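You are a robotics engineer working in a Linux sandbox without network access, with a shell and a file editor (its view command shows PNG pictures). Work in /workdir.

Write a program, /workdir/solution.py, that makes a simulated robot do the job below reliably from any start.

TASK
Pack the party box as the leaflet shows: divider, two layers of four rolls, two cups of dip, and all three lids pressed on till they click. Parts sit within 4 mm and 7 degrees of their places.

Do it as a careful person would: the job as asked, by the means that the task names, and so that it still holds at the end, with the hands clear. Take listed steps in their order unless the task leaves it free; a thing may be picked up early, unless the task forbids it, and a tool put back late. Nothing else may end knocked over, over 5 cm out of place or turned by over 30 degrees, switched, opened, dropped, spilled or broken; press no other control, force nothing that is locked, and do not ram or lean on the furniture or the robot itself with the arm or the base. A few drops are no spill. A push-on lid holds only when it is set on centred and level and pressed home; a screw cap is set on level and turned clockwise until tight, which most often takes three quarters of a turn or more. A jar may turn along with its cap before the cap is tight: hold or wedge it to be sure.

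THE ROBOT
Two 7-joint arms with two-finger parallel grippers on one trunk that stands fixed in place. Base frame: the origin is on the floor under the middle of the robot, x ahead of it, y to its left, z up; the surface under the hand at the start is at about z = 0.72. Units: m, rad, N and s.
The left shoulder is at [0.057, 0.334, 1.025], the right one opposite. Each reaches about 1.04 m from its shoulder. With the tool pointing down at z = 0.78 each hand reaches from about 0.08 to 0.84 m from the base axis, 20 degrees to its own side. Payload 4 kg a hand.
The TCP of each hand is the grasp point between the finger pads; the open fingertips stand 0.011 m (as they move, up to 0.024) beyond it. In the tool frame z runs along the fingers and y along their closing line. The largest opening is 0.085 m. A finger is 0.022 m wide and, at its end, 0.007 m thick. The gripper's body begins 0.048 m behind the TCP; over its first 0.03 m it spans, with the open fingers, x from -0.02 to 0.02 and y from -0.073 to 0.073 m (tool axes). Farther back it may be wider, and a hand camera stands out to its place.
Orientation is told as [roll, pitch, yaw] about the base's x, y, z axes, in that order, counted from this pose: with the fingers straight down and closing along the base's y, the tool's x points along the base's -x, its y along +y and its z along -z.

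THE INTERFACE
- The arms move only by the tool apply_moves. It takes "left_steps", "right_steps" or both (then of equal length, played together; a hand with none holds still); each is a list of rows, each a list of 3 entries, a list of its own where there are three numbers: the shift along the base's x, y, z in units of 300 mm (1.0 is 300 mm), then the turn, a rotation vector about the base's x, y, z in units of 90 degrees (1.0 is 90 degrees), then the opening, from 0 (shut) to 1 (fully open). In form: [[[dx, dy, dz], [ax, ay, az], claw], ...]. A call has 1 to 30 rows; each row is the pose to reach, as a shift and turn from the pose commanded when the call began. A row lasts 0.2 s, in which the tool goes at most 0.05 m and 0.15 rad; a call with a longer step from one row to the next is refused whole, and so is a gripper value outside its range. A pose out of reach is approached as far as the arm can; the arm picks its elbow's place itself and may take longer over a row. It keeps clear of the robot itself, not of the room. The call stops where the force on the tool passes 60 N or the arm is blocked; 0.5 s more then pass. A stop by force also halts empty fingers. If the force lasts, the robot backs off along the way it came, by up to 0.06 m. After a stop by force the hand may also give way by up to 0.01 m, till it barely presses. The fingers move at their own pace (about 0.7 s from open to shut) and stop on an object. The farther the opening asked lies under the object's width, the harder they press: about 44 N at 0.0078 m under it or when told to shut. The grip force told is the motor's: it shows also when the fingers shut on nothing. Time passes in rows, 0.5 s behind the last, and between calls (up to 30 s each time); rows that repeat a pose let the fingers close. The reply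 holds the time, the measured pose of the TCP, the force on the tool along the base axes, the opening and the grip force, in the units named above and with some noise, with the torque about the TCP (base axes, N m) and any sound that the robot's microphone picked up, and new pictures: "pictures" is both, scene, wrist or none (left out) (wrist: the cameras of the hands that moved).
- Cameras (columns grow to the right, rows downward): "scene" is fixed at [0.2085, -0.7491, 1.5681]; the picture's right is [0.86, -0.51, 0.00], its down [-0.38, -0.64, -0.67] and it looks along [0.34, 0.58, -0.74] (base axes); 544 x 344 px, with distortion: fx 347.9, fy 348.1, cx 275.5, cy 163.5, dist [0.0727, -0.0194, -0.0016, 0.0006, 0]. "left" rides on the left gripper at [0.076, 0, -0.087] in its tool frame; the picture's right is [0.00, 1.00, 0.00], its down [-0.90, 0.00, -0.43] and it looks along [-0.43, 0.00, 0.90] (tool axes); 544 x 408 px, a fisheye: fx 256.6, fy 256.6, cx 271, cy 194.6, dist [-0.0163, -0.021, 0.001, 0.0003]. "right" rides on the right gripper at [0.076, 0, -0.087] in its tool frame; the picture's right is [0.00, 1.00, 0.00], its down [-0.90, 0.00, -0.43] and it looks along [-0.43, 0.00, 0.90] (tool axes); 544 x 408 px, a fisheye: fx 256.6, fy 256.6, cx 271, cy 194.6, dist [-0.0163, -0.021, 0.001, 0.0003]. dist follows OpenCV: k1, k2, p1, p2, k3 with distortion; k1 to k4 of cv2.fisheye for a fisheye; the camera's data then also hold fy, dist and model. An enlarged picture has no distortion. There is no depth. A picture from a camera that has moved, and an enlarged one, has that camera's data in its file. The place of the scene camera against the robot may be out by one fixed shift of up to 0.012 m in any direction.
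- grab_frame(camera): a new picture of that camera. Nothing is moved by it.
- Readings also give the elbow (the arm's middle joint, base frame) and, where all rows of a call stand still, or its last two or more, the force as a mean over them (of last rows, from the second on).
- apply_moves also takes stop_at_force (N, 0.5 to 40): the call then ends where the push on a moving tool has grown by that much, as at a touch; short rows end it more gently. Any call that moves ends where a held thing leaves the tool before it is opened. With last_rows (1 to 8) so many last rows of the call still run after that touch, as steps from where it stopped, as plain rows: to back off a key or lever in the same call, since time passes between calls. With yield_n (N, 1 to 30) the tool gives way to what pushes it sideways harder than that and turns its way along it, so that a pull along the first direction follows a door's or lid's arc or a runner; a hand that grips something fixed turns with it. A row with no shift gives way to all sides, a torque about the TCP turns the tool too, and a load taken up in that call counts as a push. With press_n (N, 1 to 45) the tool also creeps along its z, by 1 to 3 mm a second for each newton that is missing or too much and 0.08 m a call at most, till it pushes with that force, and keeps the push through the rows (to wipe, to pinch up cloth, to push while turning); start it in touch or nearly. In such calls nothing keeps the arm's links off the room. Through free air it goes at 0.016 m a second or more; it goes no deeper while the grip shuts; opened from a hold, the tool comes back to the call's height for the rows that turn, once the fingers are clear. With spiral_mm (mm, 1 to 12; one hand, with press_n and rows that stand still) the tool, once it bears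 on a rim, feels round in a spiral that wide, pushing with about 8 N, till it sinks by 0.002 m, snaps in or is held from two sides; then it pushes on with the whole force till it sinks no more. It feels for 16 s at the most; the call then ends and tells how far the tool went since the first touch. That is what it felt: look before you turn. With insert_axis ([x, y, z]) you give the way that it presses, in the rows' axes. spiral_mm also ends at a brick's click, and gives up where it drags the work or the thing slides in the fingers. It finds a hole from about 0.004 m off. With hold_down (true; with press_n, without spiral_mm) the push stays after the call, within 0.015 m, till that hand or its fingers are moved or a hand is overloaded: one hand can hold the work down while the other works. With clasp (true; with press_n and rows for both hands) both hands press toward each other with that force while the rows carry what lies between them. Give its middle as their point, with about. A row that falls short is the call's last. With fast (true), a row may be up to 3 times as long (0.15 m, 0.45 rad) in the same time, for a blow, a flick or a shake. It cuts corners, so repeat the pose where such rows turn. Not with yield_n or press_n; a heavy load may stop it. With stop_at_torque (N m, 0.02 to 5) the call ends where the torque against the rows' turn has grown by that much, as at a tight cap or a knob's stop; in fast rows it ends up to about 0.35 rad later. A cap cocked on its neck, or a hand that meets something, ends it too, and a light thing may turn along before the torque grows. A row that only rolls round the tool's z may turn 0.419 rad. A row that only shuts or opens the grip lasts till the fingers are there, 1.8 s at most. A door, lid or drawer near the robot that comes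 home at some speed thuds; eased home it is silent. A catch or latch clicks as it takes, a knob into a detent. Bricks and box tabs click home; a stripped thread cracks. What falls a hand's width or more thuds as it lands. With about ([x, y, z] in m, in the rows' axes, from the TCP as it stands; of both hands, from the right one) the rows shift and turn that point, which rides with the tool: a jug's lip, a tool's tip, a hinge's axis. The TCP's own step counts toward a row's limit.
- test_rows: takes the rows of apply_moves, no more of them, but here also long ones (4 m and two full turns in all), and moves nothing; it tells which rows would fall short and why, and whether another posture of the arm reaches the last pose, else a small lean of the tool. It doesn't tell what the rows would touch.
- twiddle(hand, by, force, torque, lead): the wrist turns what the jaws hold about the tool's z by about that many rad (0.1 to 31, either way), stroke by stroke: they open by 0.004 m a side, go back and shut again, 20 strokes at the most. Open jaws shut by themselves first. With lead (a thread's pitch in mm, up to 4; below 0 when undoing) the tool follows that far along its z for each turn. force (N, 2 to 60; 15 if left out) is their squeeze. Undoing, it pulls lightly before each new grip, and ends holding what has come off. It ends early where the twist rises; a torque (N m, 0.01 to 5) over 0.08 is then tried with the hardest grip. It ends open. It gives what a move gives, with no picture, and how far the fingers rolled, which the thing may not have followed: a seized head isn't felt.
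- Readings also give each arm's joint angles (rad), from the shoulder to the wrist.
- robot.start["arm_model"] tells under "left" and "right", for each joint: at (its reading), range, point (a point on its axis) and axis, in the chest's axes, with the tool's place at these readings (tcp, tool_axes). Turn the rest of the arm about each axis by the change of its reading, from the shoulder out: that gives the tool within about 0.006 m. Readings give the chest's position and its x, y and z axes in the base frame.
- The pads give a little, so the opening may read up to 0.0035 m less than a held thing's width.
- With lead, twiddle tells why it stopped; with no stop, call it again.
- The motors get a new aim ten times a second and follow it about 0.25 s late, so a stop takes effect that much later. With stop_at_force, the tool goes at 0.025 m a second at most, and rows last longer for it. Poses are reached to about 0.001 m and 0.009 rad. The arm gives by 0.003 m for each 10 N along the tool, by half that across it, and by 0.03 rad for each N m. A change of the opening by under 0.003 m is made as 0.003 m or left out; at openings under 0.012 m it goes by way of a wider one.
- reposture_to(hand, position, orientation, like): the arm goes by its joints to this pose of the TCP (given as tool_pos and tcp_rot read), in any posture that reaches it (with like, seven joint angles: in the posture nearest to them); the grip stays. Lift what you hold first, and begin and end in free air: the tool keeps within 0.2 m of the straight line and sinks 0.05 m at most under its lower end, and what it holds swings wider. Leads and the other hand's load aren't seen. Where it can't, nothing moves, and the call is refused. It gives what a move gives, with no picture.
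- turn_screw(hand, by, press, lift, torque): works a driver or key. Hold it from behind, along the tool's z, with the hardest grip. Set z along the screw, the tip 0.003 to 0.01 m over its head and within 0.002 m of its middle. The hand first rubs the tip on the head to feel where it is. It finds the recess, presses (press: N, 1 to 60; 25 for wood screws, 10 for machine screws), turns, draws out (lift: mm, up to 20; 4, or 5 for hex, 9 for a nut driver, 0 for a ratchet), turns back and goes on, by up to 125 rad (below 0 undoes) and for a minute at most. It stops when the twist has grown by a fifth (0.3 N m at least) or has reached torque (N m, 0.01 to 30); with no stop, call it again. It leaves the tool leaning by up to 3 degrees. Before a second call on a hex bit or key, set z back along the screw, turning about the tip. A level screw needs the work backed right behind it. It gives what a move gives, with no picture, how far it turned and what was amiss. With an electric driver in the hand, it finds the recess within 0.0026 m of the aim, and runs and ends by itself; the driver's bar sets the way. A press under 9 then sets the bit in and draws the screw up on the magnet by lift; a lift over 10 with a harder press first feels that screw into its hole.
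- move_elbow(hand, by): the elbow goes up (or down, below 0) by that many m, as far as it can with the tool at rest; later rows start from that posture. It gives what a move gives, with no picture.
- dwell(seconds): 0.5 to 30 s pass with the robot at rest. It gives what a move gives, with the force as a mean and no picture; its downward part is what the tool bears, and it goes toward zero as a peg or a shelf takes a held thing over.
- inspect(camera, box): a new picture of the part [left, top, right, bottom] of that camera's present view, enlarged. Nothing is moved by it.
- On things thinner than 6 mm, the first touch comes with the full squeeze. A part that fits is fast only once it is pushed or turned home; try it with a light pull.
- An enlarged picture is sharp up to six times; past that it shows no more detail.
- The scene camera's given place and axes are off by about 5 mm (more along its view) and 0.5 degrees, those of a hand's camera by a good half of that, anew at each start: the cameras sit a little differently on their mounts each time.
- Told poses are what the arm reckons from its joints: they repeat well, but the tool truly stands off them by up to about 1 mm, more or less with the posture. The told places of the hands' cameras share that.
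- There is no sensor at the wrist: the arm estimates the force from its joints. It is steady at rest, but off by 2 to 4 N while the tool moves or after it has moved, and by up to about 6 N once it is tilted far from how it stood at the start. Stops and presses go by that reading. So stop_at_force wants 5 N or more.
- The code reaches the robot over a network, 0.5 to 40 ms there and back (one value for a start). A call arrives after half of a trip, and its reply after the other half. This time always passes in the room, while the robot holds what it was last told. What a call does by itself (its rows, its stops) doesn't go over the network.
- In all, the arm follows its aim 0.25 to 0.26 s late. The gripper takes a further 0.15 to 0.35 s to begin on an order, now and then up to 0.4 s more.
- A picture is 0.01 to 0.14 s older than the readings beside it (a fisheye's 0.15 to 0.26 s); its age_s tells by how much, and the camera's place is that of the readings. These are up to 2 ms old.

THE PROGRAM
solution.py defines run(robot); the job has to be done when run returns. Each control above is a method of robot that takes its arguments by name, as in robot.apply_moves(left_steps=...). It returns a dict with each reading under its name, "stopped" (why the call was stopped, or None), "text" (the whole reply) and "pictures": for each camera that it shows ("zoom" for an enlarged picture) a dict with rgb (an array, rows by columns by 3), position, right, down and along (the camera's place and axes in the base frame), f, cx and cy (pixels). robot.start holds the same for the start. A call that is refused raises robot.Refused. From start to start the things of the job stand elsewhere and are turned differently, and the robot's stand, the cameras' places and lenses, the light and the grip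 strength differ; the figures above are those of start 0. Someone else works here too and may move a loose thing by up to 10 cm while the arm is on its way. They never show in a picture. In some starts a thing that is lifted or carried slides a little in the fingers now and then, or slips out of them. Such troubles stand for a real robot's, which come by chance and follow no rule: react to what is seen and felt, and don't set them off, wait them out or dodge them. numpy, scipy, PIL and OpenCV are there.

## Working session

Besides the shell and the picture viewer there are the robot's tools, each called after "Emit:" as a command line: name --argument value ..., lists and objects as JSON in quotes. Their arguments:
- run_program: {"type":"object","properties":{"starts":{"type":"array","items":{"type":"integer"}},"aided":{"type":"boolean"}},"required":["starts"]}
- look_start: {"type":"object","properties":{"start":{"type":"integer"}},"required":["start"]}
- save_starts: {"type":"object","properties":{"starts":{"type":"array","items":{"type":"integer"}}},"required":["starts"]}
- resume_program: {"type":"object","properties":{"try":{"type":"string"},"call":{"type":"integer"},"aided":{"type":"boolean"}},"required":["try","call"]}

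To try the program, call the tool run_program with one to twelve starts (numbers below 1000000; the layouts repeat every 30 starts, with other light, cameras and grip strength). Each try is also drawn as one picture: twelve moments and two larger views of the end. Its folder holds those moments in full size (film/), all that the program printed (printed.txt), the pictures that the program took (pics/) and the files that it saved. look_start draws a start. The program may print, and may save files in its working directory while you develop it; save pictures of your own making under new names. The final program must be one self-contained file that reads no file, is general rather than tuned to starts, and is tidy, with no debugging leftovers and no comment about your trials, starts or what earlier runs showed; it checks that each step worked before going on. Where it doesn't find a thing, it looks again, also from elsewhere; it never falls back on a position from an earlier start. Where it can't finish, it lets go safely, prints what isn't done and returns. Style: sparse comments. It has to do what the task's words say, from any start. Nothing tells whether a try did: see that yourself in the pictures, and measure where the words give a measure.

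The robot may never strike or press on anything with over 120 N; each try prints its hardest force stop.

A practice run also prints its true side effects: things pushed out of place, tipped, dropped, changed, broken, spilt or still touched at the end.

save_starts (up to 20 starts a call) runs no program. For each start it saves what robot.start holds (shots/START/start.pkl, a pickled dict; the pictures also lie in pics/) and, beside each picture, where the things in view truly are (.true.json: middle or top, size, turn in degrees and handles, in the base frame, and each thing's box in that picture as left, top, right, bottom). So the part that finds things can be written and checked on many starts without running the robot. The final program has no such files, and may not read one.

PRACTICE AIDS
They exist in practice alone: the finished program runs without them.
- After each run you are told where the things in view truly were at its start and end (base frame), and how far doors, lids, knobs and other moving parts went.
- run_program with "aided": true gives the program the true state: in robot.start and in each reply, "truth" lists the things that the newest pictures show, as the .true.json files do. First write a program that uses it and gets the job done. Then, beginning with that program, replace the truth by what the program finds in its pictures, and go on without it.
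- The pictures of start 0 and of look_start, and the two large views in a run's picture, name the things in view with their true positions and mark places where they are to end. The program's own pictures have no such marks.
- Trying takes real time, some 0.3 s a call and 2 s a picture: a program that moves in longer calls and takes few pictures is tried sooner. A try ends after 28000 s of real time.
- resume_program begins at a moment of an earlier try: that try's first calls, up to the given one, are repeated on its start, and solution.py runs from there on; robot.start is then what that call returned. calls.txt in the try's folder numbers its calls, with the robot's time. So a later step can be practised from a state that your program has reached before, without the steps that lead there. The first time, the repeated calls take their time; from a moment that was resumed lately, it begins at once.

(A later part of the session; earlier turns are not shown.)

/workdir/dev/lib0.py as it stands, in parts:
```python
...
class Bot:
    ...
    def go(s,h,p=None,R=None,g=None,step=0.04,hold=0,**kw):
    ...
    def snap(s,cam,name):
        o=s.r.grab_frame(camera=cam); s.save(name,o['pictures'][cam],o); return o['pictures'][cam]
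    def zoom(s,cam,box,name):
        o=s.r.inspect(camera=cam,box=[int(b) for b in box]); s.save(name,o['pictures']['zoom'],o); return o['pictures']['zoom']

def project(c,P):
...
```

Emit:
run_program --starts '[0]' --aided true

```text
start 0: the program ran to its end; ended at 19 s after 25 calls; force stops 0; side effects: none; picture: runs/004_start0/film.png
truly, at the start (base frame, m): party box middle [0.577, -0.145, 0.751], turned -84.0 degrees; divider middle [0.505, -0.537, 0.751], turned -90.0 degrees; fluted liner middle [0.668, -0.345, 0.737], turned -90.0 degrees; fried party roll middle [0.667, 0.275, 0.734], turned 0.0 degrees; fried party roll middle [0.667, 0.22, 0.734], turned 0.0 degrees; fried party roll middle [0.667, 0.165, 0.734], turned 0.0 degrees; fried party roll middle [0.667, 0.11, 0.734], turned 0.0 degrees; fluted liner middle [0.668, -0.495, 0.737], turned -90.0 degrees; fried party roll middle [0.56, 0.275, 0.734], turned 0.0 degrees; fried party roll middle [0.56, 0.22, 0.734], turned 0.0 degrees; fried party roll middle [0.56, 0.165, 0.734], turned 0.0 degrees; fried party roll middle [0.56, 0.11, 0.734], turned 0.0 degrees; dip cup middle [0.468, 0.269, 0.742], turned -90.0 degrees; dip cup middle [0.468, 0.196, 0.742], turned -90.0 degrees; cup lid middle [0.468, 0.123, 0.728], turned -90.0 degrees; cup lid middle [0.468, 0.05, 0.728], turned -90.0 degrees
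truly, at the end (base frame, m): party box middle [0.577, -0.145, 0.751], turned -84.0 degrees; divider middle [0.505, -0.537, 0.751], turned -90.0 degrees; fluted liner middle [0.668, -0.345, 0.737], turned -90.0 degrees; fried party roll middle [0.667, 0.275, 0.734], turned 0.0 degrees; fried party roll middle [0.667, 0.22, 0.734], turned 0.0 degrees; fried party roll middle [0.667, 0.165, 0.734], turned 0.0 degrees; fried party roll middle [0.667, 0.11, 0.734], turned 0.0 degrees; fluted liner middle [0.668, -0.495, 0.737], turned -90.0 degrees; fried party roll middle [0.56, 0.275, 0.734], turned 0.0 degrees; fried party roll middle [0.56, 0.22, 0.734], turned 0.0 degrees; fried party roll middle [0.56, 0.165, 0.734], turned 0.0 degrees; fried party roll middle [0.56, 0.11, 0.734], turned 0.0 degrees; dip cup middle [0.468, 0.269, 0.742], turned -90.0 degrees; dip cup middle [0.468, 0.196, 0.742], turned -90.0 degrees; cup lid middle [0.468, 0.123, 0.728], turned -90.0 degrees; cup lid middle [0.468, 0.05, 0.728], turned -90.0 degrees
0.0, 'tilt': 0, 'foot_top_z': [0.724, 0.76]}, {'name': 'dip cup', 'centre': [0.468, 0.196, 0.742], 'size': [0.051, 0.051, 0.036], 'yaw': -90.0, 'tilt': 0, 'foot_top_z': [0.724, 0.76]}, {'name': 'cup lid', 'centre': [0.468, 0.123, 0.728], 'size': [0.056, 0.056, 0.009], 'yaw': -90.0, 'tilt': 0, 'foot_top_z': [0.724, 0.733]}, {'name': 'cup lid', 'centre': [0.468, 0.05, 0.728], 'size': [0.056, 0.056, 0.009], 'yaw': -90.0, 'tilt': 0, 'foot_top_z': [0.724, 0.733]}]
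{'position': array([ 0.2085, -0.7491,  1.5681]), 'right': array([ 0.8612, -0.5082,  0.    ]), 'down': array([-0.3775, -0.6396, -0.6697]), 'along': array([ 0.3404,  0.5767, -0.7427]), 'f': 637.4, 'cx': 58.1, 'cy': 205.7, 'age_s': 0.05, 'rgb': (346, 544, 3)}
clock: 0.0
left_tool_pos: [0.4781, 0.2588, 1.0358]
left_tcp_rot: [0.0, 0.002, 0.002]
left_wrist_force: [0.0, 0.0, 0.0]
left_torque: [0.0, 0.0, 0.0]
left_gripper_width: 0.0853
left_gripper_force: 0.1
left_joint angles: [-0.625, 0.756, -1.538, 1.517, 0.752, 1.588, 2.255]
left_elbow: [0.283, 0.505, 1.336]
right_tool_pos: [0.4526, -0.0815, 1.0491]
right_tcp_rot: [-0.002, 0.0, -0.002]
right_wrist_force: [0.0, 0.0, 0.0]
right_torque: [0.0, 0.0, 0.0]
right_gripper_width: 0.0853
right_gripper_force: 0.0
right_joint angles: [0.382, 0.396, -0.276, 1.367, 0.108, 1.395, 2.484]
right_elbow: [0.2119, -0.275, 1.4139]
chest position: [-0.0, -0.0001, 1.0248]
chest axes: [[1.0, 0.0, 0.0], [0.0, 1.0, 0.0], [0.0, 0.0, 1.0]]
clock: 4.7
left_tool_pos: [0.4505, 0.3497, 1.0497]
left_tcp_rot: [0.0, 0.002, 0.002]
left_wrist_force: [-1.7, 0.5, -1.1]
left_torque: [-0.11, -0.14, -0.12]
left_gripper_width: 0.0853
left_gripper_force: 0.0
left_joint angles: [-0.923, 0.742, -1.66, 1.583, 0.738, 1.623, 2.419]
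left_elbow: [0.2187, 0.561, 1.3389]
right_tool_pos: [0.6202, -0.2199, 1.0794]
right_tcp_rot: [0.004, -0.962, -0.002]
right_wrist_force: [0.2, 1.8, -2.0]
right_torque: [-0.35, -0.21, 0.02]
right_gripper_width: 0.0853
right_gripper_force: 0.0
right_joint angles: [0.552, 0.164, 0.244, 2.032, 1.487, 0.23, 1.442]
right_elbow: [0.1229, -0.2979, 1.4401]
right joints allow a turn about the tool's z of: [6.283, -1.571]
chest position: [-0.0, -0.0001, 1.0248]
chest axes: [[1.0, 0.0, 0.0], [0.0, 1.0, 0.0], [0.0, 0.0, 1.0]]
{'position': array([ 0.5057, -0.2201,  1.0671]), 'right': array([-1.4e-03,  1.0e+00,  6.0e-04]), 'down': array([ 1.631e-01, -3.000e-04,  9.866e-01]), 'along': array([ 0.9866,  0.0014, -0.1631]), 'f': 231.7, 'cx': 269.0, 'cy': 389.7, 'age_s': 0.21, 'rgb': (544, 544, 3)}
```

```bash
cd /workdir; ls -R runs/004_start0; cat runs/004_start0/calls.txt | cut -c1-200; cd runs/004_start0; cat > ../../dev/m.py <<'E'
import sys,cv2,numpy as np
# montage: out cols scale files...
out,cols,sc=sys.argv[1],int(sys.argv[2]),float(sys.argv[3])
ims=[]
for f in sys.argv[4:]:
    rot=f.endswith('@'); f=f.rstrip('@')
    im=cv2.imread(f)
    if rot: im=im[::-1,::-1].copy()
    im=cv2.resize(im,None,fx=sc,fy=sc,interpolation=cv2.INTER_CUBIC if sc>=1 else cv2.INTER_AREA)
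    cv2.putText(im,f.split('/')[-1][:-4],(3,14),0,0.5,(0,255,255),1)
    ims.append(im)
H=max(i.shape[0] for i in ims);W=max(i.shape[1] for i in ims)
ims=[np.pad(i,((0,H-i.shape[0]),(0,W-i.shape[1]),(0,0))) for i in ims]
while len(ims)%cols: ims.append(ims[0]*0)
cv2.imwrite(out,np.vstack([np.hstack(ims[i:i+cols]) for i in range(0,len(ims),cols)]))
E
python3 ../../dev/m.py /tmp/a.png 3 1 $(find . -name leaf_scene.png) $(find . -name leaf_r.png)@ $(find . -name leaf_r1.png)@ $(find . -name leaf_r2.png)@ $(find . -name leaf_r3.png)@
```

```text
runs/004_start0:
box.pkl
box.png
boxz.pkl
boxz.png
boxz1.pkl
boxz1.png
boxz2.pkl
boxz2.png
calls.txt
cups.pkl
cups.png
cupsz.pkl
cupsz.png
divz.pkl
divz.png
film
film.png
leaf_r.pkl
leaf_r.png
leaf_r1.pkl
leaf_r1.png
leaf_r2.pkl
leaf_r2.png
leaf_r3.pkl
leaf_r3.png
leaf_scene.pkl
leaf_scene.png
lid.pkl
lid.png
lidz.pkl
lidz.png
liner.pkl
liner.png
linerz.pkl
linerz.png
pics
printed.txt
rollz.pkl
rollz.png
solution.py

runs/004_start0/film:
00_0s.png
01_0s.png
02_6s.png
03_6s.png
04_6s.png
05_13s.png
06_13s.png
07_19s.png
08_19s.png
09_19s.png
10_19s.png
11_19s.png

runs/004_start0/pics:
000_left.json
000_left.png
000_right.json
000_right.png
000_scene.json
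000_scene.png
001_zoom.json
001_zoom.png
004_right.json
004_right.png
005_zoom.json
005_zoom.png
008_right.json
008_right.png
009_zoom.json
009_zoom.png
013_right.json
013_right.png
014_zoom.json
014_zoom.png
015_zoom.json
015_zoom.png
016_zoom.json
016_zoom.png
018_right.json
018_right.png
019_zoom.json
019_zoom.png
021_right.json
021_right.png
022_zoom.json
022_zoom.png
023_zoom.json
023_zoom.png
026_left.json
026_left.png
027_zoom.json
027_zoom.png
028_zoom.json
028_zoom.png
1 0.0 s inspect
2 1.9 s apply_moves
3 4.7 s apply_moves
4 4.7 s grab_frame
5 4.7 s inspect
6 6.4 s apply_moves
7 6.4 s grab_frame
8 6.4 s inspect
9 10.7 s apply_moves
10 12.6 s apply_moves
11 12.6 s grab_frame
12 12.7 s inspect
13 12.7 s inspect
14 12.8 s inspect
15 14.5 s apply_moves
16 14.5 s grab_frame
17 14.6 s inspect
18 16.1 s apply_moves
19 16.1 s grab_frame
20 16.1 s inspect
21 16.1 s inspect
22 19.0 s apply_moves
23 19.1 s grab_frame
24 19.1 s inspect
25 19.1 s inspect
```

View /tmp/a.png

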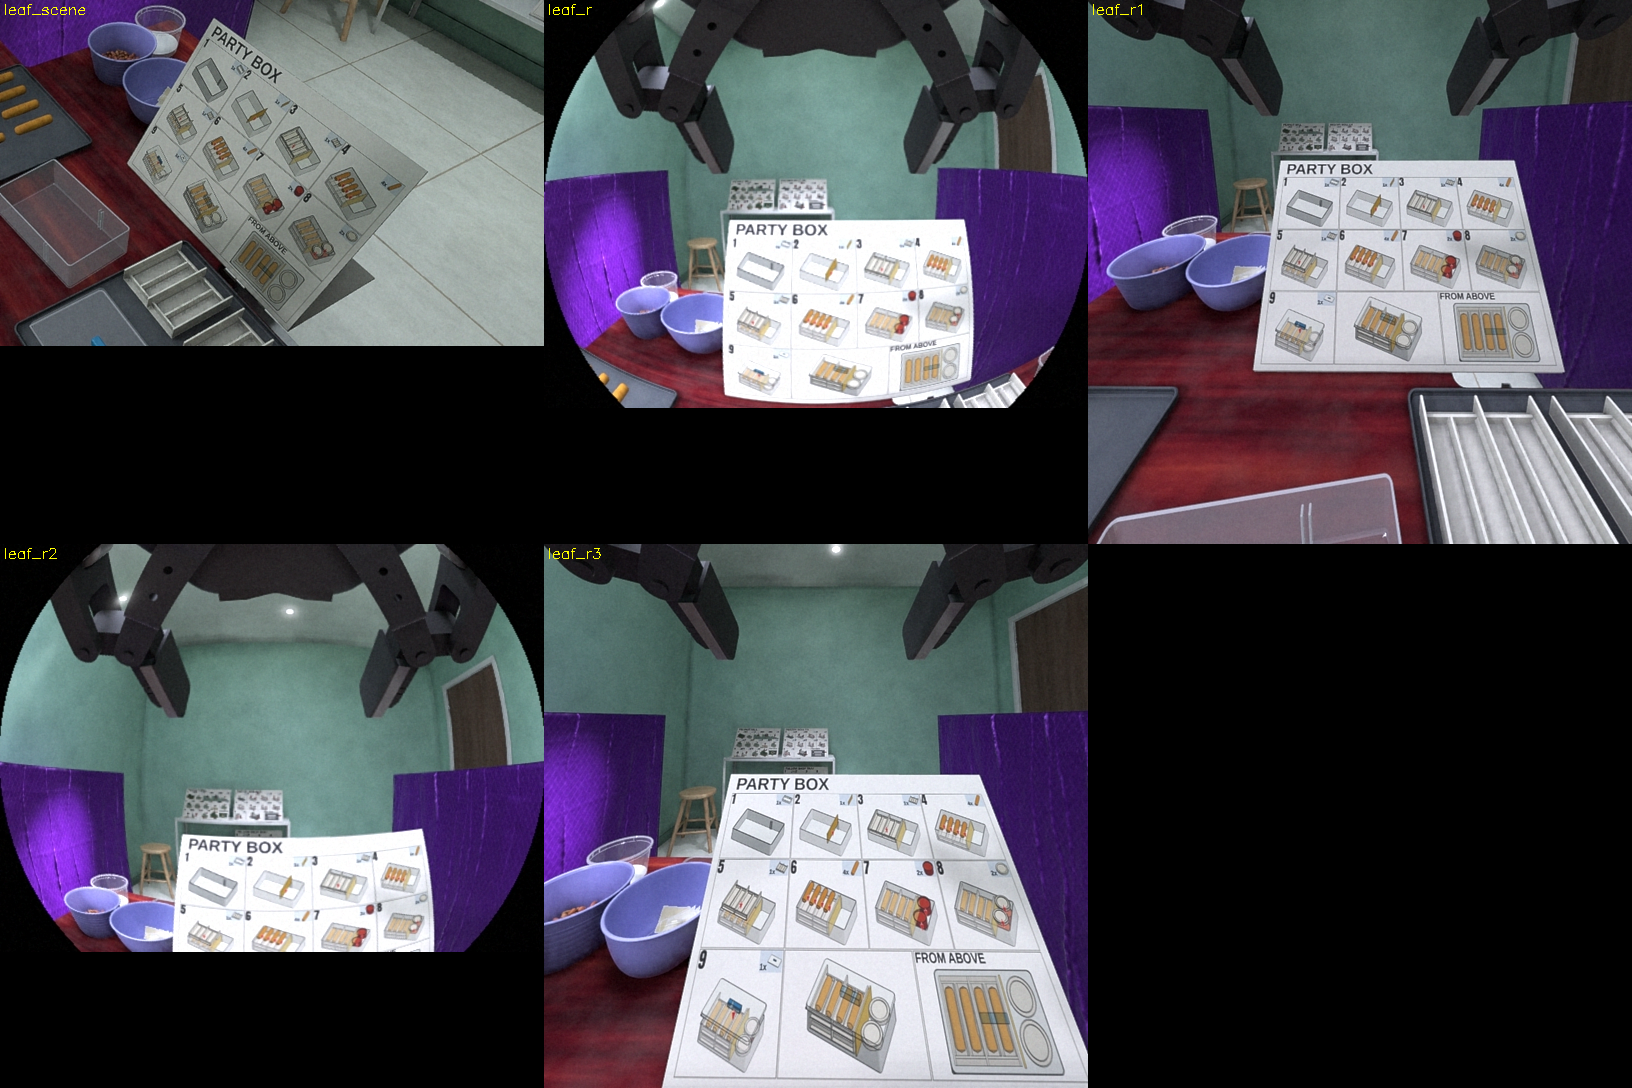

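```bash
cd /workdir/runs/004_start0; python3 ../../dev/m.py /tmp/a.png 3 1 box.png boxz.png boxz1.png boxz2.png liner.png linerz.png; python3 ../../dev/m.py /tmp/b.png 3 1 lid.png lidz.png divz.png cups.png cupsz.png rollz.png
```

```text
(no output)
```

View /tmp/a.png

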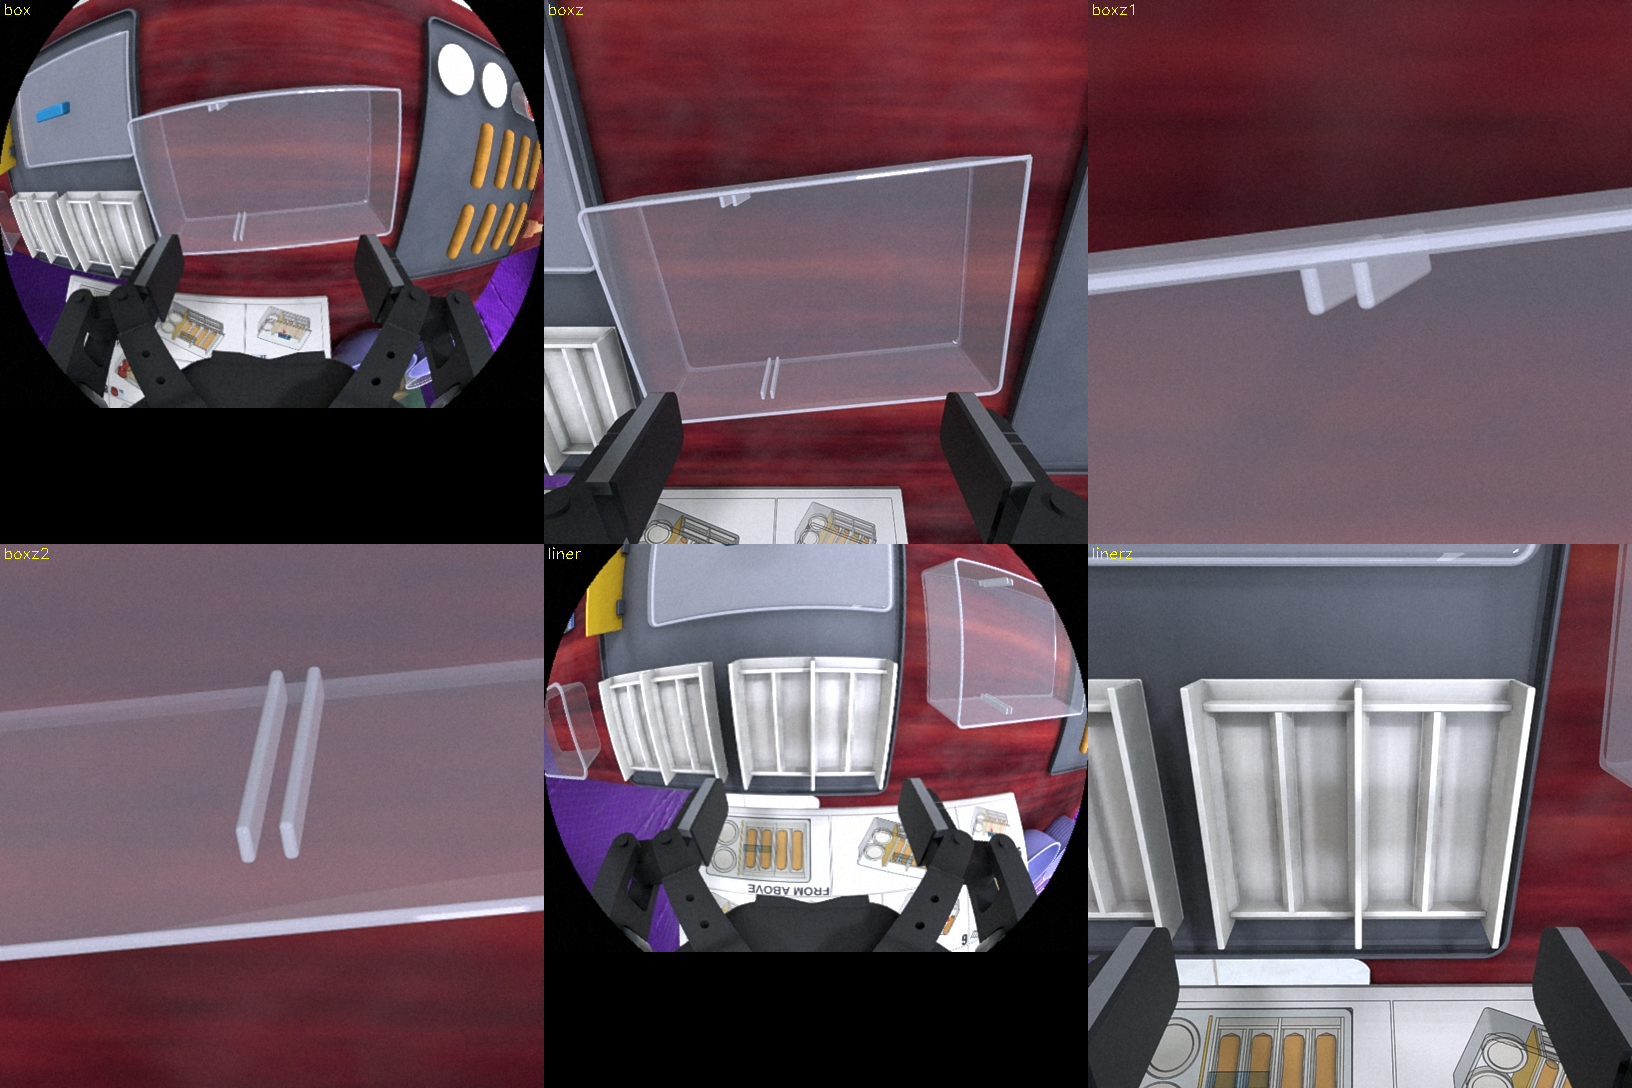

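View /tmp/b.png

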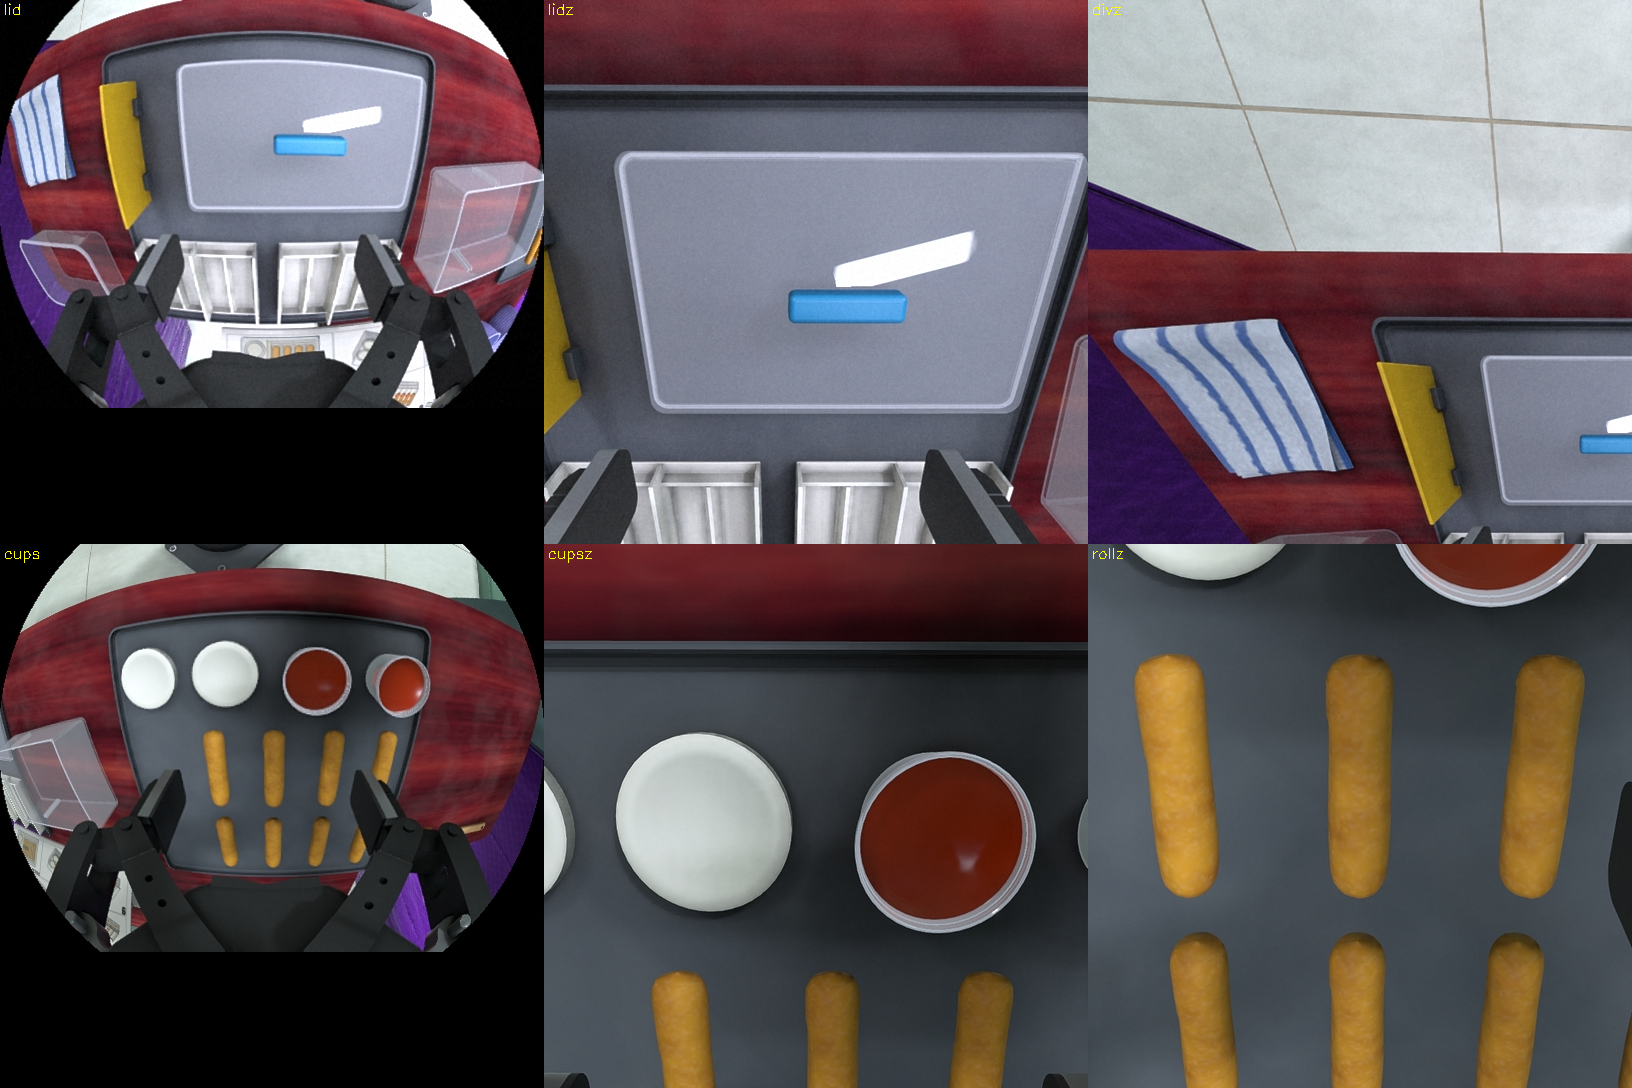

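View /workdir/runs/004_start0/film.png

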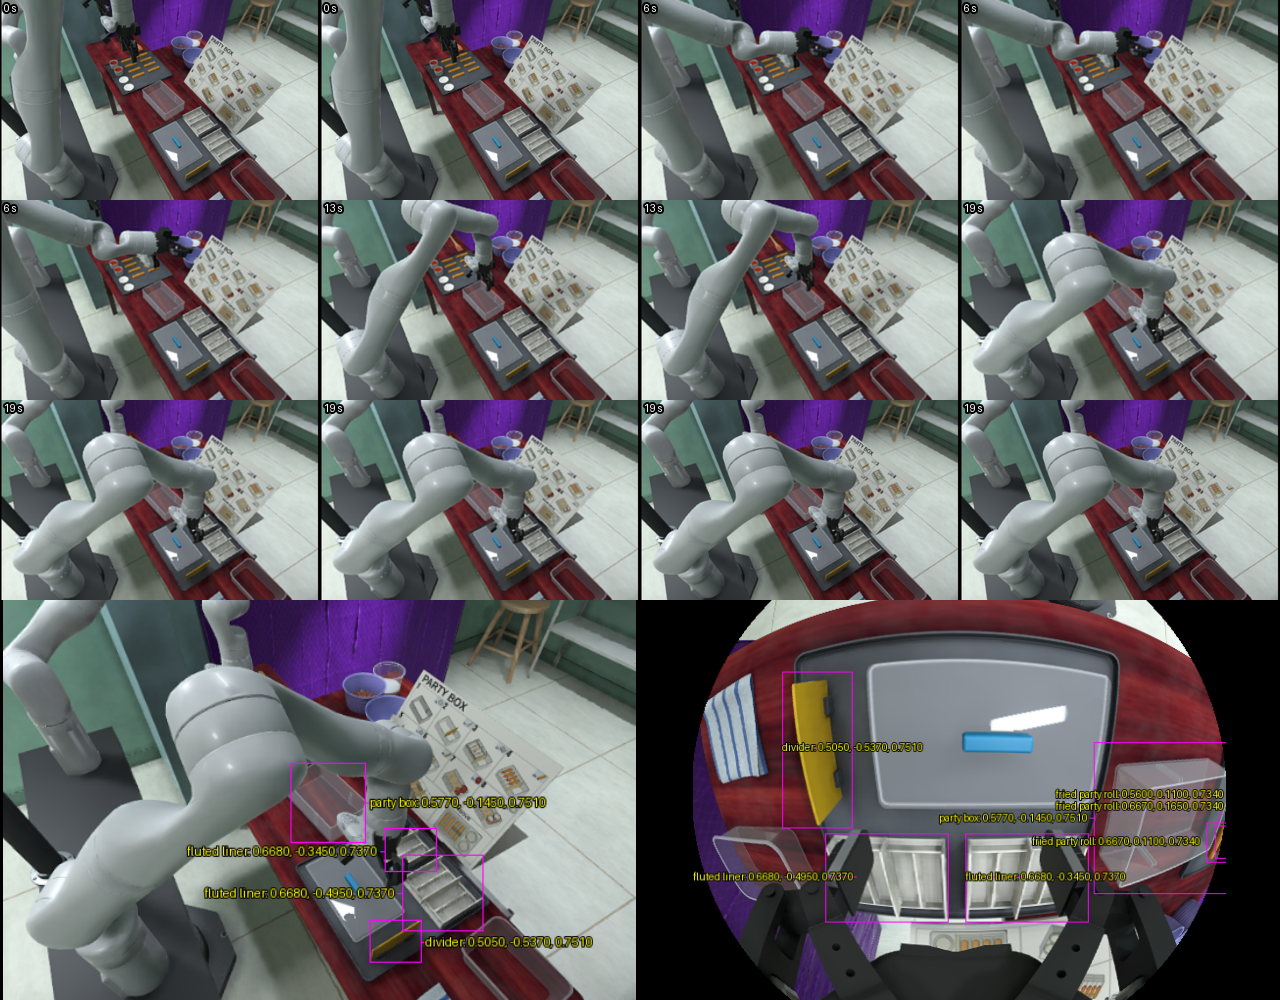

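```bash
cd /workdir; cat >> dev/lib0.py <<'E'

CAM_T=np.array([0.076,0,-0.087])
def cam_now(b,h):
    c=b.r.start['pictures'][h]; s=b.r.start
    R0=Rot.from_euler('xyz',s[h+'_tcp_rot']); p0=np.array(s[h+'_tool_pos'])
    R1=Rot.from_euler('xyz',b.last[h+'_tcp_rot']); p1=np.array(b.last[h+'_tool_pos'])
    D=R1*R0.inv(); o=dict(c)
    o['position']=p1+D.apply(c['position']-p0)
    for k in('right','down','along'): o[k]=D.apply(c[k])
    return o
def look(b,h,P,size,name):
    c=cam_now(b,h); u,v=project(c,P)[0]
    half=max(8,0.5*size/np.linalg.norm(np.array(P)-c['position'])*c['f'])
    try: return b.zoom(h,[max(0,u-half),max(0,v-half),min(543,u+half),min(407,v+half)],name)
    except b.r.Refused as e: print(name,'refused',e)
E
cat dev/lib0.py > solution.py; cat >> solution.py <<'E'

def run(robot):
    b=Bot(robot); h='right'
    b.go('left',[0.40,0.55,1.05])
    b.go(h,[0.66,-0.22,1.05],rot(0,-35))
    b.snap(h,'leaf')
    b.zoom(h,[130,20,410,260],'leaf_all')
    p=b.snap(h,'leaf')
    for i,(u,v) in enumerate([(190,70),(260,70),(340,70),(190,135),(270,135),(350,135),(200,200),(270,200),(340,200)]):
        b.zoom(h,[u-42,v-42,u+42,v+42],f'leaf{i}')
    k=0
    def view(p,R,targets):
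        nonlocal k
        b.go(h,p,R,hold=1); b.snap(h,f'v{k}')
        for n,P,s in targets: look(b,h,P,s,f'v{k}_{n}')
        k+=1
    L=[0.668,-0.345,0.737]; B=[0.577,-0.145,0.751]
    b.go(h,[0.6,-0.3,1.0],rot())
    view([0.66,-0.345,0.86],rot(),[('liner',L,0.16),('linc',[0.62,-0.315,0.737],0.07)])
    view([0.55,-0.345,0.83],rot(),[('liner',L,0.15),('linc',[0.62,-0.315,0.737],0.07),('lid',[0.505,-0.39,0.73],0.22),('rib',[0.64,-0.175,0.76],0.07)])
    view([0.58,-0.20,0.84],rot(),[('liner',L,0.14),('rib',[0.64,-0.175,0.76],0.05),('rib2',[0.52,-0.187,0.76],0.05),('box',B,0.25),('lidc',[0.565,-0.29,0.73],0.04),('hand',[0.505,-0.39,0.74],0.06)])
    view([0.48,-0.19,0.83],rot(),[('rib',[0.64,-0.175,0.76],0.07),('box',B,0.22),('boxc',[0.525,-0.25,0.755],0.08)])
    view([0.41,-0.45,0.83],rot(),[('lid',[0.505,-0.39,0.73],0.2),('lidc',[0.445,-0.49,0.73],0.04),('hand',[0.505,-0.39,0.74],0.06),('div',[0.505,-0.537,0.75],0.12)])
    view([0.55,-0.537,0.85],rot(),[('div',[0.505,-0.537,0.75],0.14),('lidc',[0.445,-0.49,0.73],0.04),('hand',[0.505,-0.39,0.74],0.06)])
    b.go(h,[0.55,-0.45,0.9])
    view([0.55,-0.42,0.86],rot(-70),[('div',[0.505,-0.537,0.75],0.14)])
    view([0.60,-0.27,0.86],rot(-70),[('liner',L,0.16)])
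    view([0.56,-0.10,0.86],rot(-40),[('box',B,0.22),('rib',[0.64,-0.175,0.76],0.07)])
    view([0.50,-0.14,0.88],rot(40),[('box',B,0.22),('rib',[0.64,-0.175,0.76],0.07)])
    C=[0.468,0.196,0.742];CL=[0.468,0.123,0.728]
    view([0.47,0.06,0.84],rot(50),[('cup',C,0.07),('clid',CL,0.07),('roll',[0.56,0.11,0.734],0.1)])
    view([0.40,0.14,0.83],rot(0,-20),[('cup',C,0.07),('clid',CL,0.07),('roll',[0.56,0.11,0.734],0.08)])
    view([0.35,0.14,0.82],rot(0,-30),[('cup',C,0.07),('clid',CL,0.07),('roll',[0.56,0.11,0.734],0.05)])
    view([0.47,0.12,0.85],rot(0,0),[('cup',C,0.07),('clid',CL,0.07),('roll',[0.56,0.11,0.734],0.1)])
    for g in (1,0.6,0.25,0):
        b.go(h,g=g,hold=5); print(g,b.last['right_gripper_width'],b.last['right_gripper_force'])
        b.zoom(h,[120,180,420,400],f'fing{g}')
E
```

```text
(no output)
```

Emit:
run_program --starts '[0]'

```text
start 0: the program ran to its end; ended at 44 s after 92 calls; force stops 0; side effects: none; picture: runs/005_start0/film.png
truly, at the start (base frame, m): party box middle [0.577, -0.145, 0.751], turned -84.0 degrees; divider middle [0.505, -0.537, 0.751], turned -90.0 degrees; fluted liner middle [0.668, -0.345, 0.737], turned -90.0 degrees; fried party roll middle [0.667, 0.275, 0.734], turned 0.0 degrees; fried party roll middle [0.667, 0.22, 0.734], turned 0.0 degrees; fried party roll middle [0.667, 0.165, 0.734], turned 0.0 degrees; fried party roll middle [0.667, 0.11, 0.734], turned 0.0 degrees; fluted liner middle [0.668, -0.495, 0.737], turned -90.0 degrees; fried party roll middle [0.56, 0.275, 0.734], turned 0.0 degrees; fried party roll middle [0.56, 0.22, 0.734], turned 0.0 degrees; fried party roll middle [0.56, 0.165, 0.734], turned 0.0 degrees; fried party roll middle [0.56, 0.11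, 0.734], turned 0.0 degrees; dip cup middle [0.468, 0.269, 0.742], turned -90.0 degrees; dip cup middle [0.468, 0.196, 0.742], turned -90.0 degrees; cup lid middle [0.468, 0.123, 0.728], turned -90.0 degrees; cup lid middle [0.468, 0.05, 0.728], turned -90.0 degrees
truly, at the end (base frame, m): party box middle [0.577, -0.145, 0.751], turned -84.0 degrees; divider middle [0.505, -0.537, 0.751], turned -90.0 degrees; fluted liner middle [0.668, -0.345, 0.737], turned -90.0 degrees; fried party roll middle [0.667, 0.275, 0.734], turned 0.0 degrees; fried party roll middle [0.667, 0.22, 0.734], turned 0.0 degrees; fried party roll middle [0.667, 0.165, 0.734], turned 0.0 degrees; fried party roll middle [0.667, 0.11, 0.734], turned 0.0 degrees; fluted liner middle [0.668, -0.495, 0.737], turned -90.0 degrees; fried party roll middle [0.56, 0.275, 0.734], turned 0.0 degrees; fried party roll middle [0.56, 0.22, 0.734], turned 0.0 degrees; fried party roll middle [0.56, 0.165, 0.734], turned 0.0 degrees; fried party roll middle [0.56, 0.11, 0.734], turned 0.0 degrees; dip cup middle [0.468, 0.269, 0.742], turned -90.0 degrees; dip cup middle [0.468, 0.196, 0.742], turned -90.0 degrees; cup lid middle [0.468, 0.123, 0.728], turned -90.0 degrees; cup lid middle [0.468, 0.05, 0.728], turned -90.0 degrees
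1 0.0853 0.1
0.6 0.0512 0.1
0.25 0.0213 0.0
0 0.0 32.8
```

```bash
cd /workdir/runs/005_start0; python3 ../../dev/m.py /tmp/a.png 3 1 leaf{8,7,6,5,4,3,2,1,0}.png@
```

```text
(no output)
```

View /tmp/a.png

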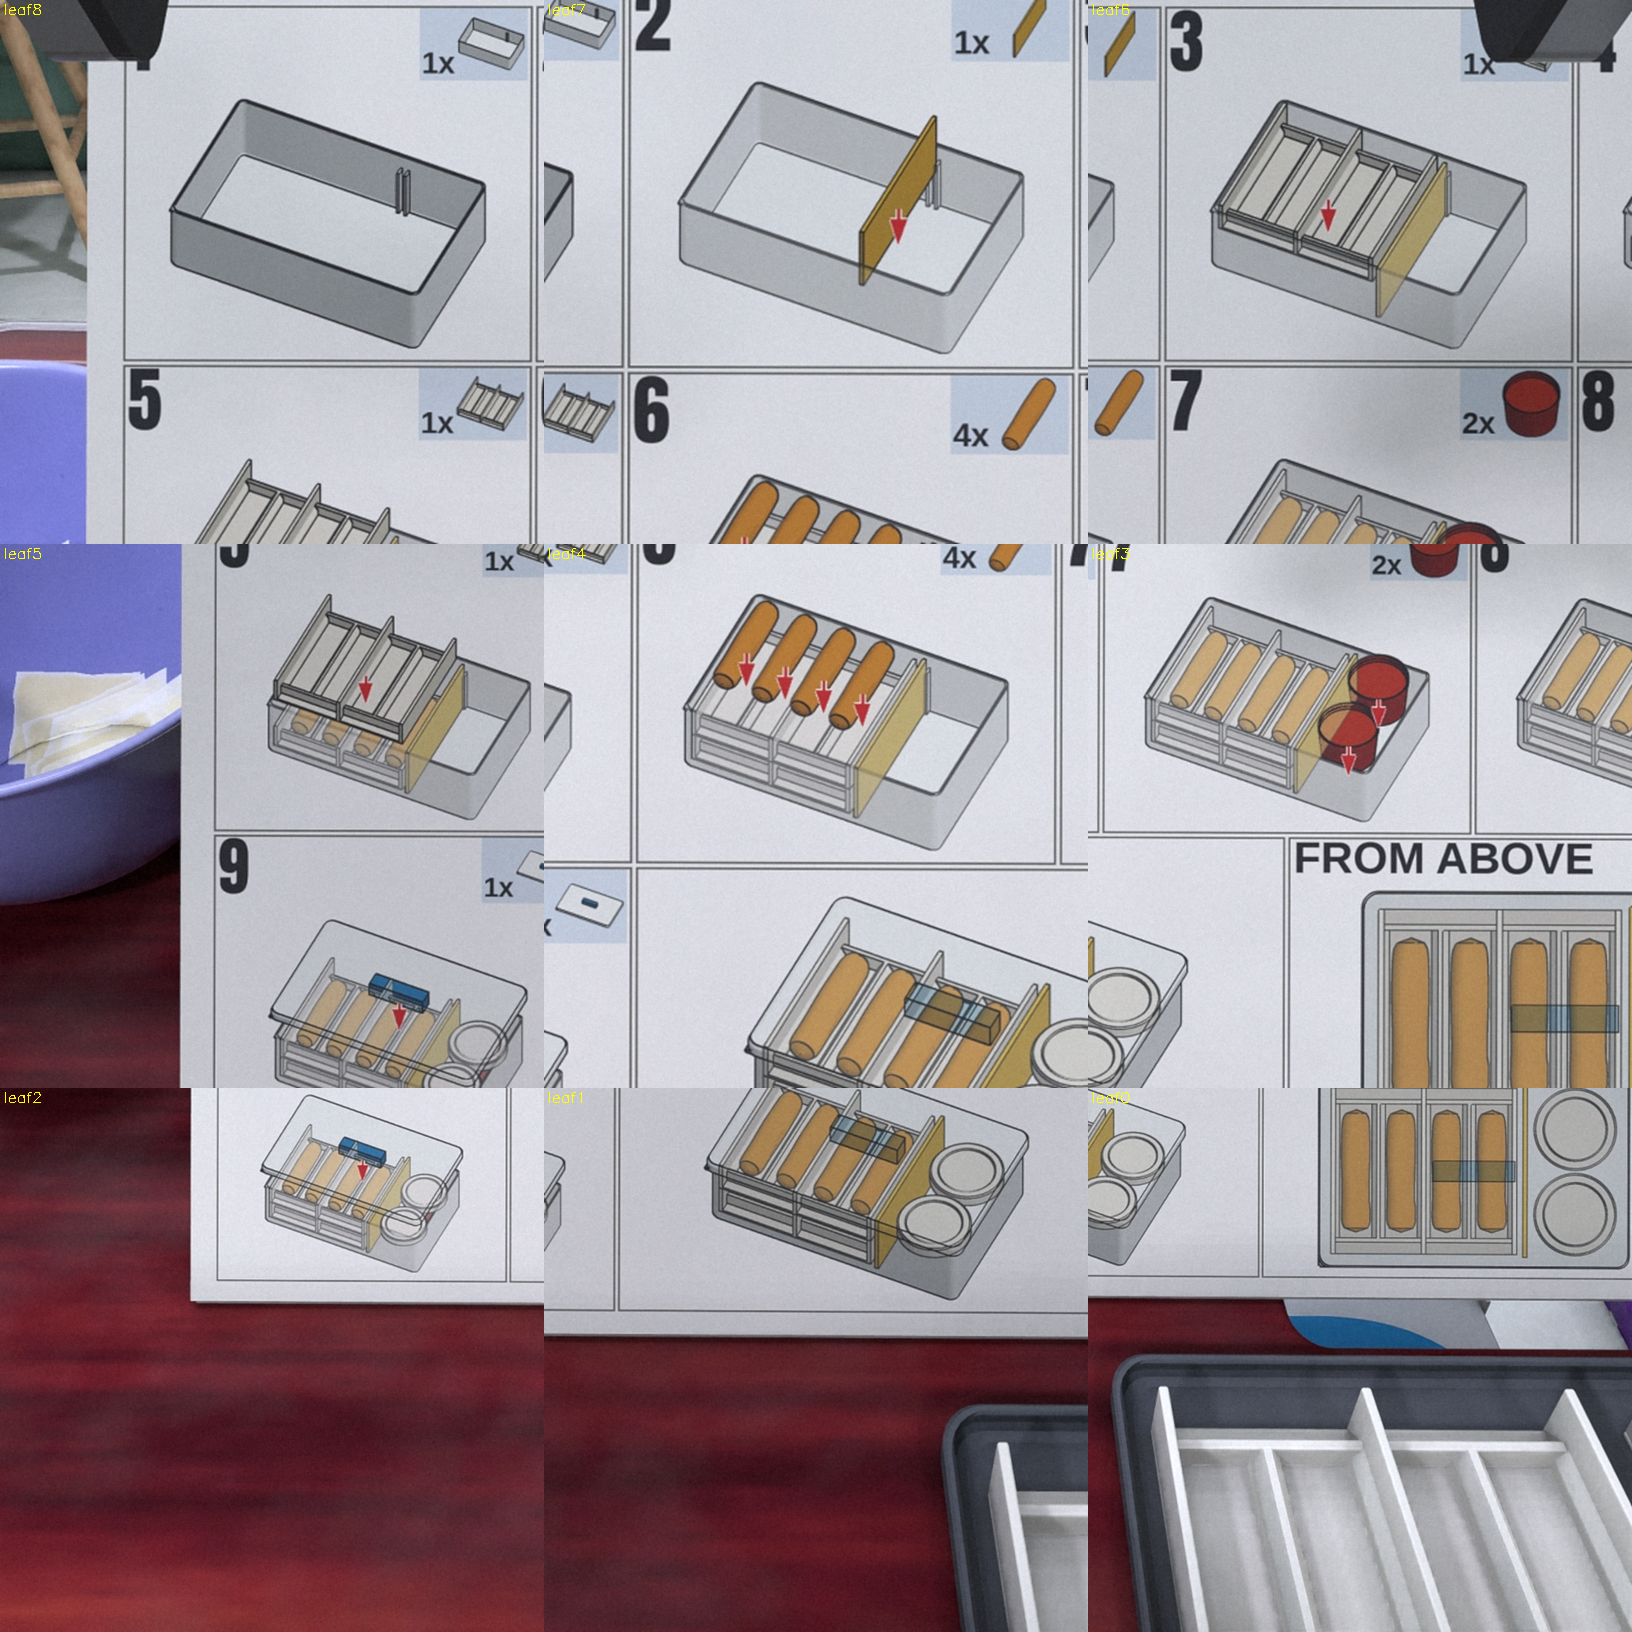

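```bash
cd /workdir/runs/005_start0; ls *.png | tr '\n' ' '; python3 ../../dev/m.py /tmp/a.png 3 1 v0_liner.png v1_liner.png v2_liner.png v0_linc.png v1_linc.png v7_liner.png;  python3 ../../dev/m.py /tmp/b.png 3 1 v10_cup.png v10_clid.png v10_roll.png v12_cup.png v12_clid.png v12_roll.png v13_clid.png v13_roll.png fing0.25.png
```

```text
film.png fing0.25.png fing0.6.png fing0.png fing1.png leaf.png leaf0.png leaf1.png leaf2.png leaf3.png leaf4.png leaf5.png leaf6.png leaf7.png leaf8.png leaf_all.png v0.png v0_linc.png v0_liner.png v1.png v10.png v10_clid.png v10_cup.png v10_roll.png v11.png v11_clid.png v11_cup.png v11_roll.png v12.png v12_clid.png v12_cup.png v12_roll.png v13.png v13_clid.png v13_cup.png v13_roll.png v1_lid.png v1_linc.png v1_liner.png v1_rib.png v2.png v2_box.png v2_hand.png v2_lidc.png v2_liner.png v2_rib.png v2_rib2.png v3.png v3_box.png v3_boxc.png v3_rib.png v4.png v4_div.png v4_hand.png v4_lid.png v4_lidc.png v5.png v5_div.png v5_hand.png v5_lidc.png v6.png v6_div.png v7.png v7_liner.png v8.png v8_box.png v8_rib.png v9.png v9_box.png v9_rib.png 
```

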